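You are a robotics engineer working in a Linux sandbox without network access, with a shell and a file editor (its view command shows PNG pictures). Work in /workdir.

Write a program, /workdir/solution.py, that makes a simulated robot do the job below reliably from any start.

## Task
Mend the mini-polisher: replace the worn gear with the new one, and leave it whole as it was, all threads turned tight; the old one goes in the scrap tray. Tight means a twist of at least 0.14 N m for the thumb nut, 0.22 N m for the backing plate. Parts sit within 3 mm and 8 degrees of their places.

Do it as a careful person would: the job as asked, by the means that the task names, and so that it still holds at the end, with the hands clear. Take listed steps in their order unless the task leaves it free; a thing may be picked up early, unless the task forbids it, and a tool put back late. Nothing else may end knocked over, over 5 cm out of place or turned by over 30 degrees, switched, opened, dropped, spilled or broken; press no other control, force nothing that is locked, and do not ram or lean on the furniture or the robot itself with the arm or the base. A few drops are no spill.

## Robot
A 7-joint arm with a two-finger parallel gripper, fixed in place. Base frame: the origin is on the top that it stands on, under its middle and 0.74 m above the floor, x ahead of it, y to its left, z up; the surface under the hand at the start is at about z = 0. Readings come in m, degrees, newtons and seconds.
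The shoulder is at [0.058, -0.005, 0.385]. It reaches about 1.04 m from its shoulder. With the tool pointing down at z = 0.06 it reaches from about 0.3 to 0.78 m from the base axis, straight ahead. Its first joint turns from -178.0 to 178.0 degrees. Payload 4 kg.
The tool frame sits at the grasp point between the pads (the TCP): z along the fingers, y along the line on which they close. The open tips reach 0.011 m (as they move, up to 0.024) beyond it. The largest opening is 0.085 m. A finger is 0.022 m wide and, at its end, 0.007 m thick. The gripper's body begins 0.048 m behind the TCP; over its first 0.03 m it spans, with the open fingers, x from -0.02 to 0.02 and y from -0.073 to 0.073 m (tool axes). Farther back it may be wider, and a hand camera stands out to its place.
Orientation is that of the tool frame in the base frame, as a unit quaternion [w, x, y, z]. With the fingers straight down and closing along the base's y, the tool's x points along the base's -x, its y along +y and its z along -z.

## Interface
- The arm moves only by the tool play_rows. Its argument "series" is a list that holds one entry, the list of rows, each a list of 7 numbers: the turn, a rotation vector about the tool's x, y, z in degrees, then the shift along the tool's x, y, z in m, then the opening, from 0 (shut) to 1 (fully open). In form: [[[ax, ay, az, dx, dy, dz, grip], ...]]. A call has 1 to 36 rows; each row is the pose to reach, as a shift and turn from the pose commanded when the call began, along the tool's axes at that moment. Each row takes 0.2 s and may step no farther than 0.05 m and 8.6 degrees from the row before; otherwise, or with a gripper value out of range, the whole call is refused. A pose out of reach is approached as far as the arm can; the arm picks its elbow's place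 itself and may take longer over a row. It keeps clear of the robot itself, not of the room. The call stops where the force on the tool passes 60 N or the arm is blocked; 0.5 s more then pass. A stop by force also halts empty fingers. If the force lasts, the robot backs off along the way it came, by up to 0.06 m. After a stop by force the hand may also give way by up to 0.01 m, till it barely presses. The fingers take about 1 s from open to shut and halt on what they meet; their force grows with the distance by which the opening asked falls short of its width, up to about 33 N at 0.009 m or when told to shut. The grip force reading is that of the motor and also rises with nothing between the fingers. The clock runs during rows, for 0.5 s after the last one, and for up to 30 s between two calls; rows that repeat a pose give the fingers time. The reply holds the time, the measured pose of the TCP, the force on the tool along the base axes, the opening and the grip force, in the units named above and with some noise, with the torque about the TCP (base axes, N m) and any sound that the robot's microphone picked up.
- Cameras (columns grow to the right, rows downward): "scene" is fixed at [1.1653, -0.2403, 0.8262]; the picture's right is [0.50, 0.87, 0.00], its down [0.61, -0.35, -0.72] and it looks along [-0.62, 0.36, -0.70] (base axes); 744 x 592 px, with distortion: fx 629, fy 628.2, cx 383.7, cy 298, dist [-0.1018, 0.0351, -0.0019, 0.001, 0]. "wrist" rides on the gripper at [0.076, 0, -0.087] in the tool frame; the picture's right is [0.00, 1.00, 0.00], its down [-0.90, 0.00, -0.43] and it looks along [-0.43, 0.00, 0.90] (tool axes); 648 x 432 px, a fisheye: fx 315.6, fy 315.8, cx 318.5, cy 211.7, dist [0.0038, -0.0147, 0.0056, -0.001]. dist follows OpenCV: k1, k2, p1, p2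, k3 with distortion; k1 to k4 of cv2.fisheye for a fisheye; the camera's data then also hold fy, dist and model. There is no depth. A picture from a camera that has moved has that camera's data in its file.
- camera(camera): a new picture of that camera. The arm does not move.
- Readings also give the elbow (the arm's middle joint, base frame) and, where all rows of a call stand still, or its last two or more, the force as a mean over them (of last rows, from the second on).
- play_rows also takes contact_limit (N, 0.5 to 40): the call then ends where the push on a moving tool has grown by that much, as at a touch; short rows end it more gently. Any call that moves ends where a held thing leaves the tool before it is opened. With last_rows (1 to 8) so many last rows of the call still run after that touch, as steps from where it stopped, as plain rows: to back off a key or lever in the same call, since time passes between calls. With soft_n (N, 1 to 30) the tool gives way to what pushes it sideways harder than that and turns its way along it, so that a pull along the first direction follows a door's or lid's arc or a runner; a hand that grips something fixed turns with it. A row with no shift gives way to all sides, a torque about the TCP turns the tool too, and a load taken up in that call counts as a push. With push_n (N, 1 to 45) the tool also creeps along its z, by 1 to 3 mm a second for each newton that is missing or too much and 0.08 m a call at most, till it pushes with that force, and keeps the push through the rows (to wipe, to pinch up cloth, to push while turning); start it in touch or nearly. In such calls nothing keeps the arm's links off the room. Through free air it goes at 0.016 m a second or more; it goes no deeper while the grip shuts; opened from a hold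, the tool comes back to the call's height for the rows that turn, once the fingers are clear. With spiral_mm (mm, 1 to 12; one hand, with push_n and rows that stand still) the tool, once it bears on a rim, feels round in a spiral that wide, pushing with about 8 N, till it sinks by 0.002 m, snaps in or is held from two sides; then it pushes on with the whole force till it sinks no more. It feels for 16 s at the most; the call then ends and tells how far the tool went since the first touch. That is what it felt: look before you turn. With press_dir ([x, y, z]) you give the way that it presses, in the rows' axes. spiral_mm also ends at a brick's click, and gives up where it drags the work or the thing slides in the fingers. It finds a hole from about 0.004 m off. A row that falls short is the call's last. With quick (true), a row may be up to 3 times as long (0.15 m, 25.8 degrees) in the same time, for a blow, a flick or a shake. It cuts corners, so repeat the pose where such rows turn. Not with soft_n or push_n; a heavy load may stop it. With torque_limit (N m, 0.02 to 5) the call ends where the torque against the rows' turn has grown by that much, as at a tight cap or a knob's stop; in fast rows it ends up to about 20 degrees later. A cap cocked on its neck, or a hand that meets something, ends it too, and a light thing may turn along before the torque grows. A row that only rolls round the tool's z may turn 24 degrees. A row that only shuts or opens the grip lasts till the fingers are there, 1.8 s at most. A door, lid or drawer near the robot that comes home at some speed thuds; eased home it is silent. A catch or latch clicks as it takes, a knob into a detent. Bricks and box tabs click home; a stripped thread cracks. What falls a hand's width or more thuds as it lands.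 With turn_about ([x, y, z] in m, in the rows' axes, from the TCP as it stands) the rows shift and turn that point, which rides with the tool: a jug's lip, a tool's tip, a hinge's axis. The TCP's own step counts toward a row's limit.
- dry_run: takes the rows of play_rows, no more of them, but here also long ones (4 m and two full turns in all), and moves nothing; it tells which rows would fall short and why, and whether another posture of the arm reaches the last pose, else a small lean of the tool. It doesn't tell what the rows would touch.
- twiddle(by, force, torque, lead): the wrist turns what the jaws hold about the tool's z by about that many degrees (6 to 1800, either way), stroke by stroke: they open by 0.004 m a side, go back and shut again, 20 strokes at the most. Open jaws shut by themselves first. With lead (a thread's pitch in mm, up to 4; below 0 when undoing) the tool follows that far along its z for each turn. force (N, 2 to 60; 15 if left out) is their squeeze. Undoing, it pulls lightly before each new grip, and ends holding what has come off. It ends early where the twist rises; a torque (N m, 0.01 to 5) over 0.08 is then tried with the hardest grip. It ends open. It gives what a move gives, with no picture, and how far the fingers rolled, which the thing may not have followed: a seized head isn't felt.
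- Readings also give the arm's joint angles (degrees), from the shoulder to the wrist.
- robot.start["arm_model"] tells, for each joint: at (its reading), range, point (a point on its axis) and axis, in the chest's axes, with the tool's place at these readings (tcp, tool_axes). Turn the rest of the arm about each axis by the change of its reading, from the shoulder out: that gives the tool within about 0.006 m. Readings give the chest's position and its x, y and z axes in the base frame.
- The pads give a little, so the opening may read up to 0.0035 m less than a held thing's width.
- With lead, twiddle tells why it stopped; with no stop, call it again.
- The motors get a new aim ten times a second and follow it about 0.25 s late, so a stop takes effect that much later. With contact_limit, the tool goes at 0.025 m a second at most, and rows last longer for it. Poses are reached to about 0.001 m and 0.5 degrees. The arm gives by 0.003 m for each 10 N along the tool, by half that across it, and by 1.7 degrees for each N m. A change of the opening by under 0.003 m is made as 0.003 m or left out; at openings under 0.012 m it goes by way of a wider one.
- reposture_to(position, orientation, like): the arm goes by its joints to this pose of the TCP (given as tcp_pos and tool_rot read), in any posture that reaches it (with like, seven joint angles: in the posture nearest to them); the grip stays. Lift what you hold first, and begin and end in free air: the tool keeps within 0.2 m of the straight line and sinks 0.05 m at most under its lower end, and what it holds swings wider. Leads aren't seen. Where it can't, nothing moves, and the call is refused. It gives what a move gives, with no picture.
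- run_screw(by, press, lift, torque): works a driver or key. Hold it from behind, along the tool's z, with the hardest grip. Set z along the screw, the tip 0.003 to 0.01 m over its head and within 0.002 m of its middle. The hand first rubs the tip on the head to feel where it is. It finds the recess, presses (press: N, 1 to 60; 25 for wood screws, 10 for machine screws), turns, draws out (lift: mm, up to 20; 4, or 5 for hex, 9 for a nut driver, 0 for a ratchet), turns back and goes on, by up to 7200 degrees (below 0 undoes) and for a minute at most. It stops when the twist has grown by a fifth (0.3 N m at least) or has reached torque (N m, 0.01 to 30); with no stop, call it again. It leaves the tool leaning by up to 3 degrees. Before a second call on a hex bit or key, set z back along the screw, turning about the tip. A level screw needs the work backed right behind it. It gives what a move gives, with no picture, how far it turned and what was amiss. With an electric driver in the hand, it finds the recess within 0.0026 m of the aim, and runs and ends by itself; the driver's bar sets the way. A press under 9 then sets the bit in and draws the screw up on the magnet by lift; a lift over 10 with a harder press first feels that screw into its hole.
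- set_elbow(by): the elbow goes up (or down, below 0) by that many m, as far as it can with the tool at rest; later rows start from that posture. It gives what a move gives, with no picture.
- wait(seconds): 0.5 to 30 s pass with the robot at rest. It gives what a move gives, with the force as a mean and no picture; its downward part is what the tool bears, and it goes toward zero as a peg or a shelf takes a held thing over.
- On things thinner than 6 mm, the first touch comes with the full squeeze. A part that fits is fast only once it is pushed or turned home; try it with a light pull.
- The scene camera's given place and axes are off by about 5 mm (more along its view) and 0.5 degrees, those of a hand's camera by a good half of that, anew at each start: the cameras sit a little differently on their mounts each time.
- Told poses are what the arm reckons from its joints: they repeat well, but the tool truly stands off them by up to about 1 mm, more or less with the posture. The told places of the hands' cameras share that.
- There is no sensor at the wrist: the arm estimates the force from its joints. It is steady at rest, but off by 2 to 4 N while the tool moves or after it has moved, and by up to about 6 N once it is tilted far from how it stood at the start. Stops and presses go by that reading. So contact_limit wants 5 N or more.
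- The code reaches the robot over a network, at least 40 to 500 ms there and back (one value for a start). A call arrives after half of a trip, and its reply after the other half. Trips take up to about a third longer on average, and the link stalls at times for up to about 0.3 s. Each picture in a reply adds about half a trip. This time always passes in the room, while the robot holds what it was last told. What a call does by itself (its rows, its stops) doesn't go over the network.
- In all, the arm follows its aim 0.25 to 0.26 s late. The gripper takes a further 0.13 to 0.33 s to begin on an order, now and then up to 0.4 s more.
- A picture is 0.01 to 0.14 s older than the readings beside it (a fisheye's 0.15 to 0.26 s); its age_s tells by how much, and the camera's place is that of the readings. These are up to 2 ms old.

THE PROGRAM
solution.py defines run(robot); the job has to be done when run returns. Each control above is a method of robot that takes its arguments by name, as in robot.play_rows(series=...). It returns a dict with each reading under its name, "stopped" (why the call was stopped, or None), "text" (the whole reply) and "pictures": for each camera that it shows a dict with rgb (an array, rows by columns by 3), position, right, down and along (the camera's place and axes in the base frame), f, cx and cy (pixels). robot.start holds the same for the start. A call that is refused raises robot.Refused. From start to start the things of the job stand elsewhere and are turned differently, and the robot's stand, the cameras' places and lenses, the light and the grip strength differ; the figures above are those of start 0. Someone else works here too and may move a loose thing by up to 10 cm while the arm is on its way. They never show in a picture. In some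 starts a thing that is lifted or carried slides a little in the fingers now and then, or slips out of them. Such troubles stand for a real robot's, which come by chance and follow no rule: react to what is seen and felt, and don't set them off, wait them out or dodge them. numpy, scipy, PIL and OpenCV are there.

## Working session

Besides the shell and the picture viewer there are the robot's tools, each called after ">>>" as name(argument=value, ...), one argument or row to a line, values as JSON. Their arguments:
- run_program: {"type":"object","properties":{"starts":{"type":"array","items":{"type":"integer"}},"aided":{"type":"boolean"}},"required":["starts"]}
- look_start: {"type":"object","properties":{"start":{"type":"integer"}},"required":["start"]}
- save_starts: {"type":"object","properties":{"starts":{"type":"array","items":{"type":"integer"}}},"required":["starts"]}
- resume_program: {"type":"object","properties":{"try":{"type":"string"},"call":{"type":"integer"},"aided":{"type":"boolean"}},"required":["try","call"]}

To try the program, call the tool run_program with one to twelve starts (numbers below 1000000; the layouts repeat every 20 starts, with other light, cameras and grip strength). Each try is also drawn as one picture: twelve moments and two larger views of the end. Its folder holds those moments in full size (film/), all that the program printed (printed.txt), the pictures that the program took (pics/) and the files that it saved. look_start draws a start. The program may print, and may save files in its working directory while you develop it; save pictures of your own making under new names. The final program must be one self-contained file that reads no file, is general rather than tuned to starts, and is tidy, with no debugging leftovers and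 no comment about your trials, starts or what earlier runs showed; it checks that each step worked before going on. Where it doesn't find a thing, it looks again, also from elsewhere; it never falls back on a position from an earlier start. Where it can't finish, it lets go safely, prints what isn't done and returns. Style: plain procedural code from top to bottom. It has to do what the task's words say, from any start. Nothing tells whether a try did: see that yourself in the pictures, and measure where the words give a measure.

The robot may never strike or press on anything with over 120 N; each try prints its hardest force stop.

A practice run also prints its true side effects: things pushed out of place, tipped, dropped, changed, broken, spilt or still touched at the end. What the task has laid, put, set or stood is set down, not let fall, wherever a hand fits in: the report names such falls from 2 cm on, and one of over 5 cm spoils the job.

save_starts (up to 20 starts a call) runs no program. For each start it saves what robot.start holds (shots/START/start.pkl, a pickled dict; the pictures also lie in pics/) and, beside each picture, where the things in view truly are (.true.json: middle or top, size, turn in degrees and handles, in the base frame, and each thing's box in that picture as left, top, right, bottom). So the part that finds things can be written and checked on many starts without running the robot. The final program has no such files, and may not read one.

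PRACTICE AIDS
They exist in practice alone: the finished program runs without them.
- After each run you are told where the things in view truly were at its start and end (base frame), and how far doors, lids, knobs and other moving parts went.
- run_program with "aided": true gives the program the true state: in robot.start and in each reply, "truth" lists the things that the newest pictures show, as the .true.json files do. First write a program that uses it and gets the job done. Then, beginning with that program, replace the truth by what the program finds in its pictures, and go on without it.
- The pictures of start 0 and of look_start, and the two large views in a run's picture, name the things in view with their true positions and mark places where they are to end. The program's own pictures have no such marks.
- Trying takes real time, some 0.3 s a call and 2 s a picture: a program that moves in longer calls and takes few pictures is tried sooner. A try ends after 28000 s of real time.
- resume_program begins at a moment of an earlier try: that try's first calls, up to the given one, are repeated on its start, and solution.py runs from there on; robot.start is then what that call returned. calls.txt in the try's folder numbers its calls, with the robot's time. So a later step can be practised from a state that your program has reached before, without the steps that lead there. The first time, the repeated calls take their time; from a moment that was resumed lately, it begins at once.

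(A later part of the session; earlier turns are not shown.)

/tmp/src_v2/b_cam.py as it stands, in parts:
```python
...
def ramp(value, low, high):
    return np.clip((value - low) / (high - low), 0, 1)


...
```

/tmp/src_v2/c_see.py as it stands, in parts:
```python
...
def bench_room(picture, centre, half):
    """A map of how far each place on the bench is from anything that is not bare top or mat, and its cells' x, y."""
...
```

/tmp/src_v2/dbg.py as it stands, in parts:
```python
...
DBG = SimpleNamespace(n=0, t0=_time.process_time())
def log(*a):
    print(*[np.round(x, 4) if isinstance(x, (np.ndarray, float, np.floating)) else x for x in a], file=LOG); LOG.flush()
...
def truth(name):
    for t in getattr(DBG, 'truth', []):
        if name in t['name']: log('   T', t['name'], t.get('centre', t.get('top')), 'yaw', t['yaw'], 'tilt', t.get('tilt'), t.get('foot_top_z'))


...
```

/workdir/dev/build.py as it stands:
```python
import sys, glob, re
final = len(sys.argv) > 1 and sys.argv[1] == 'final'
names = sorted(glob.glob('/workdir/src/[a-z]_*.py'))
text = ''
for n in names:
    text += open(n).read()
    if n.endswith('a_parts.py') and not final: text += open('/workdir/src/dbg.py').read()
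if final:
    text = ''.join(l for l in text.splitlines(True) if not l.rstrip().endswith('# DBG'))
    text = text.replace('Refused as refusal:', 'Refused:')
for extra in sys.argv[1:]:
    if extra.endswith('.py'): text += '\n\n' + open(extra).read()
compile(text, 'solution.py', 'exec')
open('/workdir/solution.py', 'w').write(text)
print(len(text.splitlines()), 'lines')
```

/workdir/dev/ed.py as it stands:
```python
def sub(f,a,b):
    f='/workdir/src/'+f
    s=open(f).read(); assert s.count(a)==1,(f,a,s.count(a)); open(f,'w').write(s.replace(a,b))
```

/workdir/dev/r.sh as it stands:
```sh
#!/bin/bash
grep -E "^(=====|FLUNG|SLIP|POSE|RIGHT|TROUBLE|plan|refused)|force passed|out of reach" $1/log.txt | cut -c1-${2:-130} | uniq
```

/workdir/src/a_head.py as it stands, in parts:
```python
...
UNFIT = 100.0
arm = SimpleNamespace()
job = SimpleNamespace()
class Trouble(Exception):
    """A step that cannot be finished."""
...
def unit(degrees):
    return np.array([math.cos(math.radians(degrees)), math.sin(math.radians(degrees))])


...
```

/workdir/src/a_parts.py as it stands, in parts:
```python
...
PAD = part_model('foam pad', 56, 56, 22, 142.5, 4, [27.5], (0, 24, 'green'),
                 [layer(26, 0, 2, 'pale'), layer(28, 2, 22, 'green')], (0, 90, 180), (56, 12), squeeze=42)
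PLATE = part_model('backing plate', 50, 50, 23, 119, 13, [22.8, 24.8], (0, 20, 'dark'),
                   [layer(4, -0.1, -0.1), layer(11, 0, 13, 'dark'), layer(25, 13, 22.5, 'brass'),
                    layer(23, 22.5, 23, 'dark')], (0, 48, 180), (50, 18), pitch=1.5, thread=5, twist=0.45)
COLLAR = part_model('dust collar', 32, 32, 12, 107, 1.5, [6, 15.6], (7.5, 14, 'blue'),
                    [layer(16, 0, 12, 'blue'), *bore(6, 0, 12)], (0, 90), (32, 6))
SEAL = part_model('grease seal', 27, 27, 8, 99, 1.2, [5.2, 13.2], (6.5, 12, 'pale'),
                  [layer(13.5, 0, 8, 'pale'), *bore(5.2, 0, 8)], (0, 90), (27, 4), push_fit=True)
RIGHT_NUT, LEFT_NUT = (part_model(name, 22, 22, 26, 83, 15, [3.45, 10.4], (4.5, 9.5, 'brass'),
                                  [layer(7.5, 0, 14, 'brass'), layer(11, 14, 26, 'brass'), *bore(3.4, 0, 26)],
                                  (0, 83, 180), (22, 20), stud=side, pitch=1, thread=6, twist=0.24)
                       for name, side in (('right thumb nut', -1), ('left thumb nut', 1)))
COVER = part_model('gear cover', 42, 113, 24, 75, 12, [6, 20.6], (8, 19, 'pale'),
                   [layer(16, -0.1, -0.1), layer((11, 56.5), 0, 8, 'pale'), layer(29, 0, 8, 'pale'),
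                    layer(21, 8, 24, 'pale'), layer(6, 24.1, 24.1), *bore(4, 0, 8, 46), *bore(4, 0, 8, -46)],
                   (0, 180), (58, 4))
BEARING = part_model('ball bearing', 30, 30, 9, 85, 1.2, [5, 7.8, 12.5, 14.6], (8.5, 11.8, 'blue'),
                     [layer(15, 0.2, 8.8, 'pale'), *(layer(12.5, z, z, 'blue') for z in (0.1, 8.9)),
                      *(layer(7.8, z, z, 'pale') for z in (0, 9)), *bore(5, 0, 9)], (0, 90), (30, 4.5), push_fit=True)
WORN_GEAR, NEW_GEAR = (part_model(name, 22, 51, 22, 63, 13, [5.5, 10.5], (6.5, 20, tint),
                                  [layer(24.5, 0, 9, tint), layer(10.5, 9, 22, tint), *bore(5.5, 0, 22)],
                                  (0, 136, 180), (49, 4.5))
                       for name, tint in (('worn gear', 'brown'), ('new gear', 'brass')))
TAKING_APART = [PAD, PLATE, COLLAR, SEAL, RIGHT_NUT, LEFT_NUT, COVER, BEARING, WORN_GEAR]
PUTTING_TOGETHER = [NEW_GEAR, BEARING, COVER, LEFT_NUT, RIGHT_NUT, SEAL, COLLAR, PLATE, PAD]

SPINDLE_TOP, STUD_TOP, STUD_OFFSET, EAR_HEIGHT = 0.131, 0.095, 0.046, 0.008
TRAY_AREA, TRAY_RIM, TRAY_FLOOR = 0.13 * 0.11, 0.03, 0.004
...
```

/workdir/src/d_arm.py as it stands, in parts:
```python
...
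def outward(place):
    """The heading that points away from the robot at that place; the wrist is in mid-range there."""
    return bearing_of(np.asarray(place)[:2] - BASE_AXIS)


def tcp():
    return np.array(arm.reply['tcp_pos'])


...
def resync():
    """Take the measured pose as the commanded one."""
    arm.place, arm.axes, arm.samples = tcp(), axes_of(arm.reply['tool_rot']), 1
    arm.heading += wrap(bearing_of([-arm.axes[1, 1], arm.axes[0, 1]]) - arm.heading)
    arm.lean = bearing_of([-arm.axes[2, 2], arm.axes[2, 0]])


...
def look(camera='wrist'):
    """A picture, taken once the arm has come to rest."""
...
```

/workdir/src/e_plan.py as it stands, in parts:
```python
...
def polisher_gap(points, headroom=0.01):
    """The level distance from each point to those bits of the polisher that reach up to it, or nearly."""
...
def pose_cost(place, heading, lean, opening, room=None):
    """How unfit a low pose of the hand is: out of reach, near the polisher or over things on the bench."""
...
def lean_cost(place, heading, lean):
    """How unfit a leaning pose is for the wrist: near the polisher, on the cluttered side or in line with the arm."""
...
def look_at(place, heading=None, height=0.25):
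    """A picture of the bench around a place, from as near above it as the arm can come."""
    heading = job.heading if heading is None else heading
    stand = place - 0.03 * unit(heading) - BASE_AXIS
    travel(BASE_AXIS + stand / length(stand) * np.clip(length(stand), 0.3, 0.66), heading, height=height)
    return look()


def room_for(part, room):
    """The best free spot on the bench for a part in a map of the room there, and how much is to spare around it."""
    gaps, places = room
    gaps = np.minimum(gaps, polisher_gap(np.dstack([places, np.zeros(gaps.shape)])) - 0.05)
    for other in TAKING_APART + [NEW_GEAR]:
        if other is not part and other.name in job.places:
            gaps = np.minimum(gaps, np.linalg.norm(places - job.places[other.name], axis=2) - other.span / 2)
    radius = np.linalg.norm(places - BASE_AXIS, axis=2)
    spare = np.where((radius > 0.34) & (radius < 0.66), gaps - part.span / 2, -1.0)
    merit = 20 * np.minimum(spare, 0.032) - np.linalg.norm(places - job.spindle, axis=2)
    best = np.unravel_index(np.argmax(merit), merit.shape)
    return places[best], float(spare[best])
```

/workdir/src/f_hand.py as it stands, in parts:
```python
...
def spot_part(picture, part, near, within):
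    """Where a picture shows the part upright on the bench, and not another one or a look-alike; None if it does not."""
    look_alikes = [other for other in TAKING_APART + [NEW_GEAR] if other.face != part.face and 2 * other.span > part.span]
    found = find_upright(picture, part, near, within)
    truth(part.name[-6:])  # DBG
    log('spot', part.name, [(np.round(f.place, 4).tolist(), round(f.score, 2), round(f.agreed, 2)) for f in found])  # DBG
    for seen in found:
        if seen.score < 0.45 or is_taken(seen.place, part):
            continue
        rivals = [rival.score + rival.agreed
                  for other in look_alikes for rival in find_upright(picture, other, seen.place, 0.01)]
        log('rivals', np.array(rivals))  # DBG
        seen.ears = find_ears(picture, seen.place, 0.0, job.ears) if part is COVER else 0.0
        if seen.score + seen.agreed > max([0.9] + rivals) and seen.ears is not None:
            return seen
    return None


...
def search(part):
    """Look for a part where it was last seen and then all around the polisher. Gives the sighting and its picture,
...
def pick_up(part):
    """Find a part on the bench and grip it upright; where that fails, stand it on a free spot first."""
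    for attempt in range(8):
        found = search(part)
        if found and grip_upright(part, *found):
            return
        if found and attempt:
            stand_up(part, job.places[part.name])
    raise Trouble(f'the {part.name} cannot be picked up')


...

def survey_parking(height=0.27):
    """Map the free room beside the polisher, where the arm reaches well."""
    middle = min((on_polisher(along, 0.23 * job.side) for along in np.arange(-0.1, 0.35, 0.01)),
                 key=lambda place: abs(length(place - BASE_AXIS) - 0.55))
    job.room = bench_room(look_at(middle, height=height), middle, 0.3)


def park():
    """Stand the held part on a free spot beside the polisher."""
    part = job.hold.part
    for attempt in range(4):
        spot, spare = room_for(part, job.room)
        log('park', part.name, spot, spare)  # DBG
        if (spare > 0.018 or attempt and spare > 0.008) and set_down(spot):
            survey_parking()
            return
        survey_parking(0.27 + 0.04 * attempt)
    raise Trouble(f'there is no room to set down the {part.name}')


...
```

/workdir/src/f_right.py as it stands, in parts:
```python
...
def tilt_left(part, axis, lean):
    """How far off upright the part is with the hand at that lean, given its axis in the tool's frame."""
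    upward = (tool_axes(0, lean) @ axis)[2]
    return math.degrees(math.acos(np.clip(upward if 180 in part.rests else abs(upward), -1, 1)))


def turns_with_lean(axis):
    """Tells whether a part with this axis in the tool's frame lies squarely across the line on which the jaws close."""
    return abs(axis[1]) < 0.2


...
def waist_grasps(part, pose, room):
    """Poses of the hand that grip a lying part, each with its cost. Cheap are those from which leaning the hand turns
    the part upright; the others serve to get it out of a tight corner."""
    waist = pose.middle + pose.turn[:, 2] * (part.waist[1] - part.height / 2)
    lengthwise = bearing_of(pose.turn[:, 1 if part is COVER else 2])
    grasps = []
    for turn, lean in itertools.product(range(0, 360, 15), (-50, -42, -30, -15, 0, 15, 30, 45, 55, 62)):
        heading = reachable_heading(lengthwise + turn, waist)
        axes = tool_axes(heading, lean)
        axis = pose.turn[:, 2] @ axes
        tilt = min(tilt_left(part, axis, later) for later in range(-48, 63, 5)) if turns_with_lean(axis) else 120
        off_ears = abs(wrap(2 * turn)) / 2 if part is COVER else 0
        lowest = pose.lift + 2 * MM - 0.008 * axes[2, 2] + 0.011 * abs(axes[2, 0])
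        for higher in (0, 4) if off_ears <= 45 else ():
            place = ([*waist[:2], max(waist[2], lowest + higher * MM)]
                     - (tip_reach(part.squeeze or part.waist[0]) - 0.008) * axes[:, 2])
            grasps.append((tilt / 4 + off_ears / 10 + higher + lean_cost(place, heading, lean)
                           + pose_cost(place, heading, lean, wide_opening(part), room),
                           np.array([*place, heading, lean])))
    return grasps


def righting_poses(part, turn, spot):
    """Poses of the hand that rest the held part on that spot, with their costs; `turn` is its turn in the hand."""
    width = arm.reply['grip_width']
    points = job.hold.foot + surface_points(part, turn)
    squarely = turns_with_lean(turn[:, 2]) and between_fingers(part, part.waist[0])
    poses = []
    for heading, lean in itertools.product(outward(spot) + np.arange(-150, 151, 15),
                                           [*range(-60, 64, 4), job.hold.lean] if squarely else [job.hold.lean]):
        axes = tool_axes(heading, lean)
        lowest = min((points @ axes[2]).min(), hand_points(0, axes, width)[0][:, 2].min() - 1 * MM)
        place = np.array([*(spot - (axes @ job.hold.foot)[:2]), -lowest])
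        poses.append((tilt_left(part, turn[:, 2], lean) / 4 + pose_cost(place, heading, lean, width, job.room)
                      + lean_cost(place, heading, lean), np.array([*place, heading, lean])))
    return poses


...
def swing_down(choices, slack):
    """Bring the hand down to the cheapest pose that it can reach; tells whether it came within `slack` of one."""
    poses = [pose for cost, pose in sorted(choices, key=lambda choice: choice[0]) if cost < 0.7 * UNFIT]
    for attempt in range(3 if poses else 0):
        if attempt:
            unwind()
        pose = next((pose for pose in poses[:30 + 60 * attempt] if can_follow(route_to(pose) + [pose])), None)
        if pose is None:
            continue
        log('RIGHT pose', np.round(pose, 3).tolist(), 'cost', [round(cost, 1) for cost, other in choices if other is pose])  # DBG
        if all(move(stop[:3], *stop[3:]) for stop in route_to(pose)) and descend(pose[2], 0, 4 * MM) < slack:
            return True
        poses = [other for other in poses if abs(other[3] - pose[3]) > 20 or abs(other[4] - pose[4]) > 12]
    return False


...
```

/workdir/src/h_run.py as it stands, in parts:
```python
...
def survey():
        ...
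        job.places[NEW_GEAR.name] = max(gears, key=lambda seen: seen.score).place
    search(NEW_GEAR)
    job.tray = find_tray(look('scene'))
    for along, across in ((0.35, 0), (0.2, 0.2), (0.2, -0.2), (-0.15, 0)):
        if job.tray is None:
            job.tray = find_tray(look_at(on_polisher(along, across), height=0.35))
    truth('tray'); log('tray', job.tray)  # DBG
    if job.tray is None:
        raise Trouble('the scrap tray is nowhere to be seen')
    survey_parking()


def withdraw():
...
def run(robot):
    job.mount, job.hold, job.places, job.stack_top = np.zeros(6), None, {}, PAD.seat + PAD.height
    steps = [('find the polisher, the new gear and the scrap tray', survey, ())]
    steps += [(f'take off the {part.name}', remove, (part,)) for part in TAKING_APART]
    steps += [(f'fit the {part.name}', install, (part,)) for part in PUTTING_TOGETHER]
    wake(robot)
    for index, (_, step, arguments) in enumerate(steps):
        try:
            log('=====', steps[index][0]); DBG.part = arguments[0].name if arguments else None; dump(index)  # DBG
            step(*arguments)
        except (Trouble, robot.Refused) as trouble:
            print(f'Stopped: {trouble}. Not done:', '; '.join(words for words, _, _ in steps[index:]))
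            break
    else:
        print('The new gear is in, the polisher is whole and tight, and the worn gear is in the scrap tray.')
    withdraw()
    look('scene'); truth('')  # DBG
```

View /tmp/m.png

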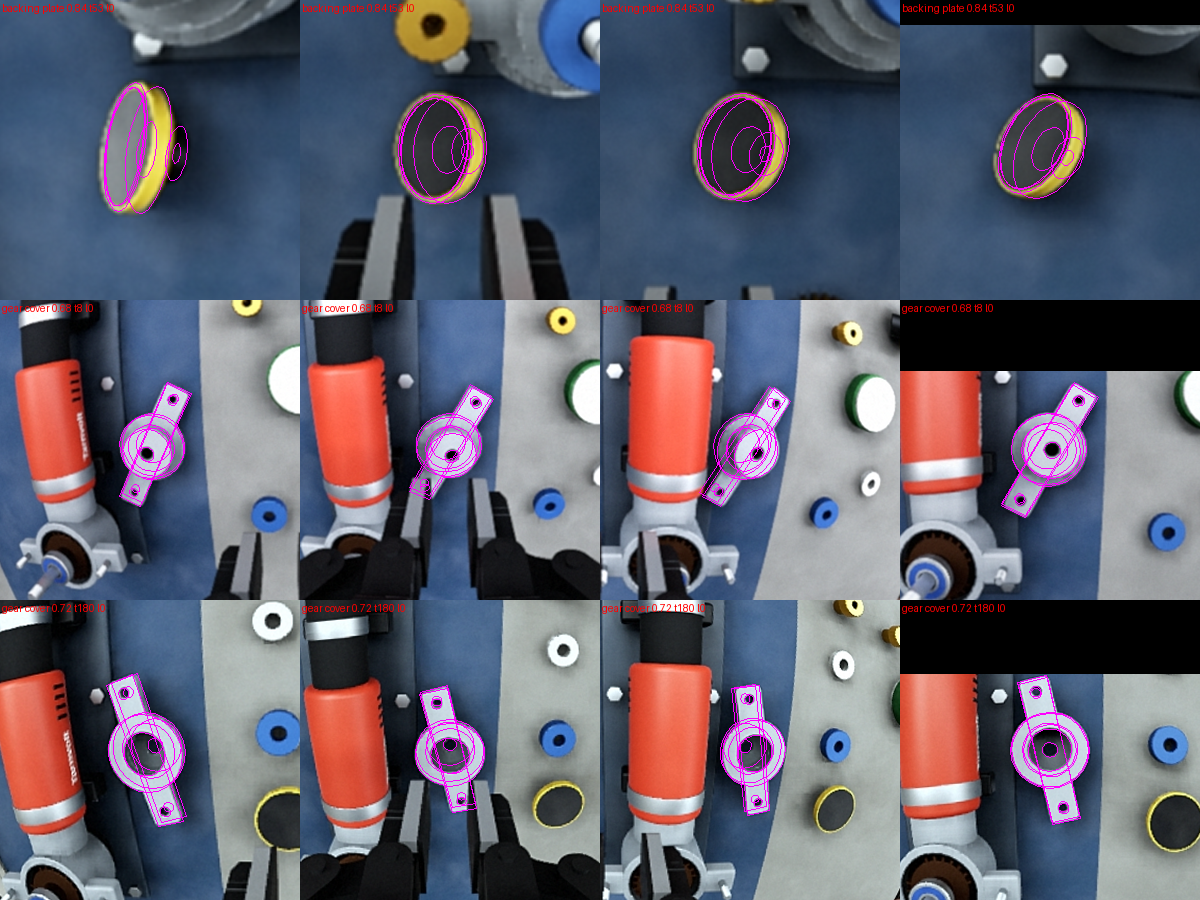

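```bash
cd /workdir; cat > dev/mk2.py <<'E'
"""python3 dev/mk2.py body.py RUN:STATE:CALL ... : harness that picks its job state by the robot's clock"""
import sys,base64,subprocess
body=sys.argv[1]; table={}
for spec in sys.argv[2:]:
    run,idx,call=spec.split(':')
    t=float(open(f'/workdir/runs/{run}/calls.txt').read().split('\n')[int(call)-1].split()[1])
    table[t]=(int(idx),base64.b64encode(open(f'/workdir/runs/{run}/state{int(idx):02d}.pk','rb').read()).decode())
open('/tmp/harness.py','w').write(f'''
TABLE={table!r}
def restore(robot):
    import base64
    idx, blob = TABLE[min(TABLE, key=lambda t: abs(t - robot.start['clock']))]
    s = pickle.loads(base64.b64decode(blob))
    vars(job).update(s['job']); job.hold = None
    vars(arm).update(s['arm']); arm.robot, arm.reply = robot, robot.start
    arm.heading = outward(tcp()) + robot.start['joint angles'][6]; resync(); arm.samples = 5
    arm.opening = robot.start['grip_width']
    return idx
'''+open(body).read())
subprocess.run(['python3','/workdir/dev/build.py','/tmp/harness.py'])
E
cat > /tmp/body.py <<'E'
def run(robot):
    part = TAKING_APART[restore(robot)]
    job.stack_top = max(SPINDLE_TOP, part.seat); job.places[part.name] = tcp()[:2]; DBG.part = part.name
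    try:
        pick_up(part); park()
    except (Trouble, Slipped) as e:
        log('TROUBLE', repr(e))
    look('scene'); truth('')
E
python3 dev/mk2.py /tmp/body.py 033_start6:1:198 033_start9:6:1029 033_start14:6:1085
```

```text
1530 lines
```

>>> resume_program(
  try="033_start6",
  call=198,
  aided=true,
)

```text
start 6: the program ran to its end; ended at 517 s after 137 calls; force stops 0; side effects: none; picture: runs/034_start6/film.png
truly, at the start (base frame, m): new gear middle [0.138, -0.244, 0.011], turned -85.0 degrees; gear cover middle [0.14, -0.44, 0.087], turned -90.0 degrees; grease seal middle [0.14, -0.44, 0.103], turned -90.0 degrees; dust collar middle [0.14, -0.44, 0.113], turned -90.0 degrees; foam pad middle [0.14, -0.44, 0.154], turned -90.0 degrees; thumb nut middle [0.094, -0.44, 0.096], turned -90.0 degrees; thumb nut middle [0.186, -0.44, 0.096], turned -90.0 degrees; backing plate middle [0.14, -0.44, 0.13], turned -90.0 degrees; scrap tray top [0.21, -0.805, 0.004], turned -90.0 degrees; leaflet middle [0.387, -0.469, 0.133], turned -93.0 degrees
truly, at the end (base frame, m): new gear middle [0.138, -0.244, 0.011], turned -85.0 degrees; gear cover middle [0.14, -0.44, 0.087], turned -90.0 degrees; grease seal middle [0.14, -0.44, 0.103], turned -90.0 degrees; dust collar middle [0.14, -0.44, 0.113], turned -90.0 degrees; foam pad middle [-0.042, -0.44, 0.011], turned -101.0 degrees; thumb nut middle [0.094, -0.44, 0.096], turned -90.0 degrees; thumb nut middle [0.186, -0.44, 0.096], turned -90.0 degrees; backing plate middle [-0.039, -0.34, 0.012], turned 26.0 degrees; scrap tray top [0.21, -0.805, 0.004], turned -90.0 degrees
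```

>>> resume_program(
  try="033_start14",
  call=1085,
  aided=true,
)

```text
start 14: the program ran to its end; ended at 2539 s after 330 calls; force stops 0; side effects: none; picture: runs/035_start14/film.png
truly, at the start (base frame, m): new gear middle [0.309, 0.096, 0.011], turned -69.0 degrees; gear cover middle [0.445, -0.035, 0.087], turned -45.0 degrees; grease seal middle [0.445, -0.035, 0.103], turned -45.0 degrees; dust collar middle [0.445, -0.035, 0.113], turned -45.0 degrees; foam pad middle [0.445, -0.035, 0.154], turned -45.0 degrees; thumb nut middle [0.413, -0.068, 0.096], turned -45.0 degrees; thumb nut middle [0.478, -0.003, 0.096], turned -45.0 degrees; backing plate middle [0.445, -0.035, 0.13], turned -45.0 degrees; scrap tray top [0.753, -0.244, 0.004], turned -45.0 degrees; leaflet middle [0.581, 0.15, 0.133], turned -29.0 degrees
truly, at the end (base frame, m): new gear middle [0.309, 0.096, 0.011], turned -69.0 degrees; ball bearing middle [0.445, -0.035, 0.09], turned -45.0 degrees; gear cover middle [0.435, -0.451, 0.012], turned 159.0 degrees; grease seal middle [0.451, -0.282, 0.004], turned 82.0 degrees; dust collar middle [0.393, -0.228, 0.006], turned -49.0 degrees; foam pad middle [0.363, -0.34, 0.011], turned 139.0 degrees; thumb nut middle [0.493, -0.32, 0.013], turned -66.0 degrees; thumb nut middle [0.437, -0.356, 0.013], turned -51.0 degrees; backing plate middle [0.344, -0.189, 0.012], turned -174.0 degrees; worn gear middle [0.445, -0.035, 0.074], turned -45.0 degrees; scrap tray top [0.753, -0.244, 0.004], turned -45.0 degrees; scrap tray middle [0.753, -0.244, 0.015], turned -45.0 degrees
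```

>>> resume_program(
  try="033_start9",
  call=1029,
  aided=true,
)

```text
start 9: the program ran to its end; ended at 1617 s after 74 calls; force stops 0; side effects: none; picture: runs/036_start9/film.png
truly, at the start (base frame, m): new gear middle [0.176, 0.254, 0.011], turned 81.0 degrees; gear cover middle [0.39, 0.19, 0.087], turned 0.0 degrees; grease seal middle [0.39, 0.19, 0.103], turned 0.0 degrees; dust collar middle [0.39, 0.19, 0.113], turned 0.0 degrees; foam pad middle [0.39, 0.19, 0.154], turned 0.0 degrees; thumb nut middle [0.39, 0.144, 0.096], turned 0.0 degrees; thumb nut middle [0.39, 0.236, 0.096], turned 0.0 degrees; backing plate middle [0.39, 0.19, 0.13], turned 0.0 degrees; scrap tray top [0.755, 0.26, 0.004], turned 0.0 degrees; leaflet middle [0.496, 0.522, 0.133], turned -7.0 degrees
truly, at the end (base frame, m):
```

```bash
cd /workdir; for r in 034_start6 035_start14 036_start9; do echo "-- $r"; dev/r.sh runs/$r; done; tail -14 runs/036_start9/log.txt | cut -c1-140
```

```text
-- 034_start6
POSE backing plate [ 0.1812 -0.3586  0.019 ] tilt 53 dir -25 lift 0.0 score 0.8405
RIGHT pose [0.186, -0.357, 0.036, 80.041, -15.0] cost [np.float64(30.7)]
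RIGHT pose [-0.041, -0.529, 0.04, -145.697, -15.0] cost [np.float64(13.8)]
RIGHT released at tilt 53.0531 [-0.0398 -0.5283]
POSE backing plate [-0.0406 -0.5371  0.0187] tilt 52 dir 140 lift 0.0 score 0.7722
RIGHT pose [-0.045, -0.534, 0.036, -220.0, 0.0] cost [np.float64(0.2)]
RIGHT pose [-0.05, -0.34, 0.026, -1.345, 52.0] cost [np.float64(1.7)]
RIGHT released at tilt 0.0 [-0.0398 -0.3403]
plan backing plate 13.8708 0 1.1795
-- 035_start14
POSE gear cover [ 0.4554 -0.1544  0.0127] tilt 178 dir -34 lift 0.0 score 0.7339
RIGHT pose [0.45, -0.155, 0.031, -169.0, -30.0] cost [np.float64(45.0)]
RIGHT pose [0.418, -0.454, 0.053, 9.815, 60.0] cost [np.float64(26.1)]
RIGHT released at tilt 91.4141 [ 0.4356 -0.4506]
POSE gear cover [ 0.4532 -0.4906  0.0121] tilt 180 dir 64 lift 0.0 score 0.7362
RIGHT pose [0.455, -0.493, 0.031, -46.0, -15.0] cost [np.float64(27.7)]
RIGHT pose [0.286, -0.275, 0.062, -202.031, 60.0] cost [np.float64(29.2)]
RIGHT released at tilt 105.0 [ 0.2696 -0.2686]
POSE gear cover [ 0.2384 -0.251   0.0127] tilt 178 dir -26 lift 0.0 score 0.717
RIGHT pose [0.243, -0.253, 0.031, -26.0, -30.0] cost [np.float64(23.5)]
RIGHT pose [0.417, -0.456, 0.062, 9.69, 60.0] cost [np.float64(25.3)]
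RIGHT released at tilt 88.0 [ 0.4356 -0.4526]
POSE gear cover [ 0.4956 -0.4438  0.0121] tilt 180 dir 80 lift 0.0 score 0.7024
RIGHT pose [0.486, -0.446, 0.025, 10.0, 62.0] cost [np.float64(21.6)]
RIGHT pose [0.276, -0.285, 0.058, -67.031, -56.0] cost [np.float64(18.5)]
SLIPPED while righting gear cover
POSE gear cover [ 0.491  -0.4013  0.0134] tilt 176 dir -10 lift 0.0 score 0.6695
RIGHT pose [0.496, -0.401, 0.031, 7.005, -30.0] cost [np.float64(24.6)]
RIGHT pose [0.288, -0.277, 0.064, -201.973, 60.0] cost [np.float64(24.4)]
RIGHT released at tilt 86.1751 [ 0.2716 -0.2706]
POSE gear cover [ 0.2356 -0.1802  0.0126] tilt 180 dir 168 lift 0.0005 score 0.701
RIGHT pose [0.234, -0.19, 0.026, 78.0, 62.0] cost [np.float64(20.8)]
RIGHT pose [0.441, -0.435, 0.061, 69.815, -52.0] cost [np.float64(18.8)]
RIGHT released at tilt 66.0 [ 0.4356 -0.4506]
plan gear cover -110.8186 0 2.4103
-- 036_start9
POSE gear cover [0.4649 0.1145 0.0161] tilt 8 dir -102 lift 0.0 score 0.7066
RIGHT pose [0.467, 0.11, 0.024, -74.683, -30.0] cost [np.float64(8.6)]
RIGHT pose [0.518, -0.123, 0.026, -0.172, -20.0] cost [np.float64(1.8)]
RIGHT released at tilt 4.6263 [ 0.5143 -0.1232]
plan gear cover -134.1959 0 2.1923
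#59 move<travel<look_at t 1595.3 p [0.5155, -0.1235, 0.2698] a -134.5 F [1.2, -0.4, -3.3] Tz 0.05 w 0.042 gf 41.5 J [25, 71, -79] 
#60 roll<travel<look_at t 1597.5 p [0.516, -0.1238, 0.2701] a -0.0 F [0.5, 0.0, -1.7] Tz -0.11 w 0.042 gf 41.3 J [-35, -31, -2] 
#61 move<travel<look_at t 1599.5 p [0.5804, -0.0391, 0.2714] a -0.2 F [0.8, 0.9, -4.5] Tz -0.05 w 0.042 gf 41.1 J [-21, -29, -11] 
#63 PIC 0063_look_at wrist
park gear cover [ 0.6643 -0.1252] 0.0135
#64 move<travel<set_down t 1602.9 p [0.6631, -0.1244, 0.1803] a -0.1 F [2.2, 1.3, -2.1] Tz -0.06 w 0.042 gf 41.1 J [-23, -25, -2] 
#65 move<set_down<park t 1604.8 p [0.663, -0.1253, 0.0648] a -0.1 F [-1.4, 0.2, -3.4] Tz -0.09 w 0.042 gf 41.1 J [-22, -23, -4] 
#66 move<descend<set_down t 1608.1 p [0.6638, -0.1255, 0.0347] a -0.1 F [-1.5, 0.6, -0.7] Tz 0.0 w 0.042 gf 40.9 J [-22, -22, -4] stopped in
#67 jaws<let_go<set_down t 1609.3 p [0.6637, -0.1255, 0.0346] a -0.1 F [-0.93, 0.73, -1.71] Tz -0.02 w 0.052 gf 0.0 J [-22, -22, -4] 
#68 move<set_down<park t 1610.1 p [0.663, -0.1249, 0.0736] a -0.1 F [0.1, 0.8, -4.0] Tz -0.01 w 0.052 gf 0.1 J [-22, -22, -4] 
#69 move<travel<look_at t 1612.4 p [0.6634, -0.1249, 0.2693] a -0.1 F [0.9, -0.1, -0.6] Tz -0.04 w 0.052 gf 0.0 J [-23, -26, 0] 
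#70 move<travel<look_at t 1614.4 p [0.5809, -0.0388, 0.2696] a 0.3 F [1.0, 0.9, -1.8] Tz -0.04 w 0.052 gf 0.0 J [-20, -27, -10] 
#72 PIC 0072_look_at wrist
#74 PIC 0074_run scene
```

```bash
cd /workdir; grep -h -E "^park" runs/02[12]*/log.txt | awk '{n=$2" "$3; v=$NF; if(!(n in m)||v<m[n])m[n]=v; s[n]+=v; c[n]++} END{for(k in m) print k, "min",m[k],"mean",s[k]/c[k]}'; grep -E "^park gear cover" runs/02[12]*/log.txt | cut -c1-90
```

```text
gear cover min 0.0027 mean 0.0184025
new gear min 0.0201 mean 0.0286333
right thumb min 0.0313 mean 0.0324125
grease seal min 0.0313 mean 0.0322125
backing plate min 0.0322 mean 0.0329
left thumb min 0.029 mean 0.0325765
ball bearing min 0.029 mean 0.0320429
dust collar min 0.0319 mean 0.0321611
foam pad min 0.032 mean 0.03205
runs/021_start1/log.txt:park gear cover [ 0.6323 -0.0255] 0.0323
runs/021_start14/log.txt:park gear cover [ 0.4451 -0.4266] 0.0326
runs/021_start3/log.txt:park gear cover [ 0.5798 -0.1263] 0.0135
runs/021_start3/log.txt:park gear cover [ 0.6638 -0.1263] 0.0135
runs/021_start3/log.txt:park gear cover [ 0.4958 -0.1363] 0.003
runs/021_start3/log.txt:park gear cover [ 0.6658 -0.1243] 0.0142
runs/021_start3/log.txt:park gear cover [ 0.5398 -0.1363] 0.0027
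runs/021_start3/log.txt:park gear cover [ 0.6658 -0.1263] 0.0135
runs/021_start3/log.txt:park gear cover [ 0.5438 -0.1363] 0.003
runs/021_start3/log.txt:park gear cover [ 0.6658 -0.1243] 0.0142
runs/021_start5/log.txt:park gear cover [-0.1229 -0.5995] 0.0155
runs/021_start5/log.txt:park gear cover [-0.1229 -0.6015] 0.0155
runs/021_start5/log.txt:park gear cover [-0.1369 -0.4695] 0.003
runs/021_start5/log.txt:park gear cover [-0.1249 -0.5975] 0.0155
runs/021_start5/log.txt:park gear cover [-0.1289 -0.4335] 0.0111
runs/021_start5/log.txt:park gear cover [-0.1229 -0.5975] 0.0154
runs/021_start5/log.txt:park gear cover [-0.1289 -0.4315] 0.0115
runs/021_start5/log.txt:park gear cover [-0.1249 -0.5995] 0.0147
runs/021_start5/log.txt:park gear cover [-0.1289 -0.4315] 0.0111
runs/021_start5/log.txt:park gear cover [-0.1249 -0.5995] 0.0147
runs/021_start5/log.txt:park gear cover [-0.1289 -0.4335] 0.0111
runs/021_start5/log.txt:park gear cover [-0.1249 -0.5995] 0.0147
runs/021_start5/log.txt:park gear cover [-0.1269 -0.4335] 0.0099
runs/021_start5/log.txt:park gear cover [-0.1249 -0.5995] 0.0147
runs/021_start5/log.txt:park gear cover [-0.1289 -0.4315] 0.0115
runs/021_start5/log.txt:park gear cover [-0.1229 -0.5995] 0.0155
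runs/022_start10/log.txt:park gear cover [ 0.6506 -0.112 ] 0.0275
runs/022_start11/log.txt:park gear cover [ 0.6526 -0.0115] 0.0275
runs/022_start12/log.txt:park gear cover [0.6246 0.0223] 0.0323
runs/022_start13/log.txt:park gear cover [0.6223 0.0182] 0.0323
runs/022_start15/log.txt:park gear cover [0.646  0.0159] 0.0326
runs/022_start16/log.txt:park gear cover [ 0.6429 -0.2135] 0.0255
runs/022_start17/log.txt:park gear cover [ 0.3223 -0.5361] 0.0322
runs/022_start17/log.txt:park gear cover [ 0.2203 -0.4801] 0.0035
runs/022_start17/log.txt:park gear cover [ 0.3243 -0.5681] 0.0143
runs/022_start2/log.txt:park gear cover [0.6246 0.0165] 0.0326
runs/022_start4/log.txt:park gear cover [ 0.6243 -0.206 ] 0.0326
runs/022_start6/log.txt:park gear cover [-0.158  -0.5656] 0.031
runs/022_start7/log.txt:park gear cover [ 0.6408 -0.0999] 0.032
runs/022_start9/log.txt:park gear cover [ 0.6363 -0.0792] 0.0323
```

```bash
cd /workdir; python3 - <<'E'
exec(open('/workdir/dev/ed.py').read())
sub('e_plan.py','''def room_for(part, room):
    """The best free spot on the bench for a part in a map of the room there, and how much is to spare around it."""
    gaps, places = room
    gaps = np.minimum(gaps, polisher_gap(np.dstack([places, np.zeros(gaps.shape)])) - 0.05)
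    for other in TAKING_APART + [NEW_GEAR]:
        if other is not part and other.name in job.places:
            gaps = np.minimum(gaps, np.linalg.norm(places - job.places[other.name], axis=2) - other.span / 2)
''','''def room_for(part):
    """The best free spot on the bench for a part, and how much is to spare around it.
    The smaller parts leave room for the cover."""
    gaps, places = job.room
    gaps = np.minimum(gaps, polisher_gap(np.dstack([places, np.zeros(gaps.shape)])) - 0.05)
    taken = [(other, job.places[other.name]) for other in ALL_PARTS if other.name in job.places]
    for other, place in taken + job.kept_free:
        if other is not part:
            gaps = np.minimum(gaps, np.linalg.norm(places - place, axis=2) - other.span / 2)
''')
sub('e_plan.py','np.minimum(spare, 0.032)','np.minimum(spare, 0.03)')
sub('a_parts.py','''PUTTING_TOGETHER = [NEW_GEAR, BEARING, COVER, LEFT_NUT, RIGHT_NUT, SEAL, COLLAR, PLATE, PAD]
''','''PUTTING_TOGETHER = [NEW_GEAR, BEARING, COVER, LEFT_NUT, RIGHT_NUT, SEAL, COLLAR, PLATE, PAD]
ALL_PARTS = TAKING_APART + [NEW_GEAR]
''')
sub('f_hand.py','[other for other in TAKING_APART + [NEW_GEAR] if other.face','[other for other in ALL_PARTS if other.face')
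sub('f_hand.py','''def survey_parking(height=0.27):
    """Map the free room beside the polisher, where the arm reaches well."""''','''def survey_parking(asides=(0.0,)):
    """Map the free room beside the polisher, where the arm reaches well; looks from aside see past a held part."""''')
sub('f_hand.py','''    job.room = bench_room(look_at(middle, height=height), middle, 0.3)
''','''    maps = [bench_room(look_at(middle + aside * unit(job.heading + 90), height=0.27), middle, 0.3) for aside in asides]
    job.room = np.max([gaps for gaps, _ in maps], 0), maps[0][1]
''')
sub('f_hand.py','room_for(part, job.room)','room_for(part)')
sub('f_hand.py','survey_parking(0.27 + 0.04 * attempt)','survey_parking((-0.14, 0.0, 0.14))')
sub('f_hand.py','''    for attempt in range(8):
        found = search(part)''','''    for attempt in range(12):
        found = search(part)''')
sub('f_right.py','room_for(part, job.room)','room_for(part)')
sub('h_run.py','''        raise Trouble('the scrap tray is nowhere to be seen')
    survey_parking()
''','''        raise Trouble('the scrap tray is nowhere to be seen')
    survey_parking()
    job.kept_free = [(COVER, room_for(COVER)[0])]
''')
sub('h_run.py','''    job.mount, job.hold, job.places, job.stack_top = np.zeros(6), None, {}, PAD.seat + PAD.height
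''','''    job.mount, job.hold, job.places, job.kept_free = np.zeros(6), None, {}, []
    job.stack_top = PAD.seat + PAD.height
''')
sub('f_right.py','''def turns_with_lean(axis):''','''def tilt_cost(tilt):
    """A part that is let go when tilted by more than about 80 degrees is apt to fall back."""
    return tilt / 4 + 12 * ramp(tilt, 72, 85)


def turns_with_lean(axis):''')
sub('f_right.py','grasps.append((tilt / 4 + off_ears','grasps.append((tilt_cost(tilt) + off_ears')
sub('f_right.py','''        poses.append((tilt_left(part, turn[:, 2], lean) / 4 + pose_cost(place, heading, lean, width, job.room)
                      + lean_cost(place, heading, lean), np.array([*place, heading, lean])))''','''        poses.append((tilt_cost(tilt_left(part, turn[:, 2], lean)) + lean_cost(place, heading, lean)
                      + pose_cost(place, heading, lean, width, job.room), np.array([*place, heading, lean])))''')
sub('f_right.py','if cost < 0.7 * UNFIT]','if cost < 0.85 * UNFIT]')
E
python3 dev/build.py; cat dev/ev.py
```

```text
1520 lines
import sys,re,glob
for d in sorted(glob.glob(sys.argv[1]+'*'),key=lambda s:int(s.split('start')[1])):
    L=open(d+'/log.txt').read().split('\n'); out=[]; step=''
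    for i,l in enumerate(L):
        if l.startswith('====='): step=l[6:]
        if l.startswith('SLIPPED'):
            c=next(x for x in L[i::-1] if x.startswith('#')); m=re.match(r'(#\d+) (\S+) t (\S+) p (\[.*?\])',c)
            T=next((x.strip() for x in L[i:] if x.startswith('   T')),'')
            out.append(f'  SLIP {step}: {m.groups() if m else c} {"LEFT" if "left the" in c else ""} -> {T[:75]}')
        elif l.startswith('NOT ON'): out.append('  NOTON '+step+' '+' '.join(re.sub(r'.*hold \[.*?\]','',x) for x in L[i-14:i] if x.startswith(('in hand','ears')))[:170])
        elif l.startswith('lowered') and not re.search(r' 0 \S+$',l): out.append('  '+l)
        elif l.startswith(('RIGHT','POSE','LOST')): out.append('  '+l[:150])
    print(d); print('\n'.join(out[:int(sys.argv[2]) if len(sys.argv)>2 else 9]))
```

```bash
cd /workdir; python3 dev/build.py; python3 -m pyflakes solution.py 2>/dev/null | head; grep -n "kept_free" solution.py; tail -22 solution.py
```

```text
1520 lines
809:    for other, place in taken + job.kept_free:
1486:    job.kept_free = [(COVER, room_for(COVER)[0])]
1504:    job.mount, job.hold, job.places, job.kept_free = np.zeros(6), None, {}, []
        jaws(arm.reply['grip_width'] + 10 * MM)
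    move([*arm.place[:2], max(arm.place[2], 0.28)])


def run(robot):
    job.mount, job.hold, job.places, job.kept_free = np.zeros(6), None, {}, []
    job.stack_top = PAD.seat + PAD.height
    steps = [('find the polisher, the new gear and the scrap tray', survey, ())]
    steps += [(f'take off the {part.name}', remove, (part,)) for part in TAKING_APART]
    steps += [(f'fit the {part.name}', install, (part,)) for part in PUTTING_TOGETHER]
    wake(robot)
    for index, (_, step, arguments) in enumerate(steps):
        try:
            log('=====', steps[index][0]); DBG.part = arguments[0].name if arguments else None; dump(index)  # DBG
            step(*arguments)
        except (Trouble, robot.Refused) as trouble:
            print(f'Stopped: {trouble}. Not done:', '; '.join(words for words, _, _ in steps[index:]))
            break
    else:
        print('The new gear is in, the polisher is whole and tight, and the worn gear is in the scrap tray.')
    withdraw()
    look('scene'); truth('')  # DBG
```

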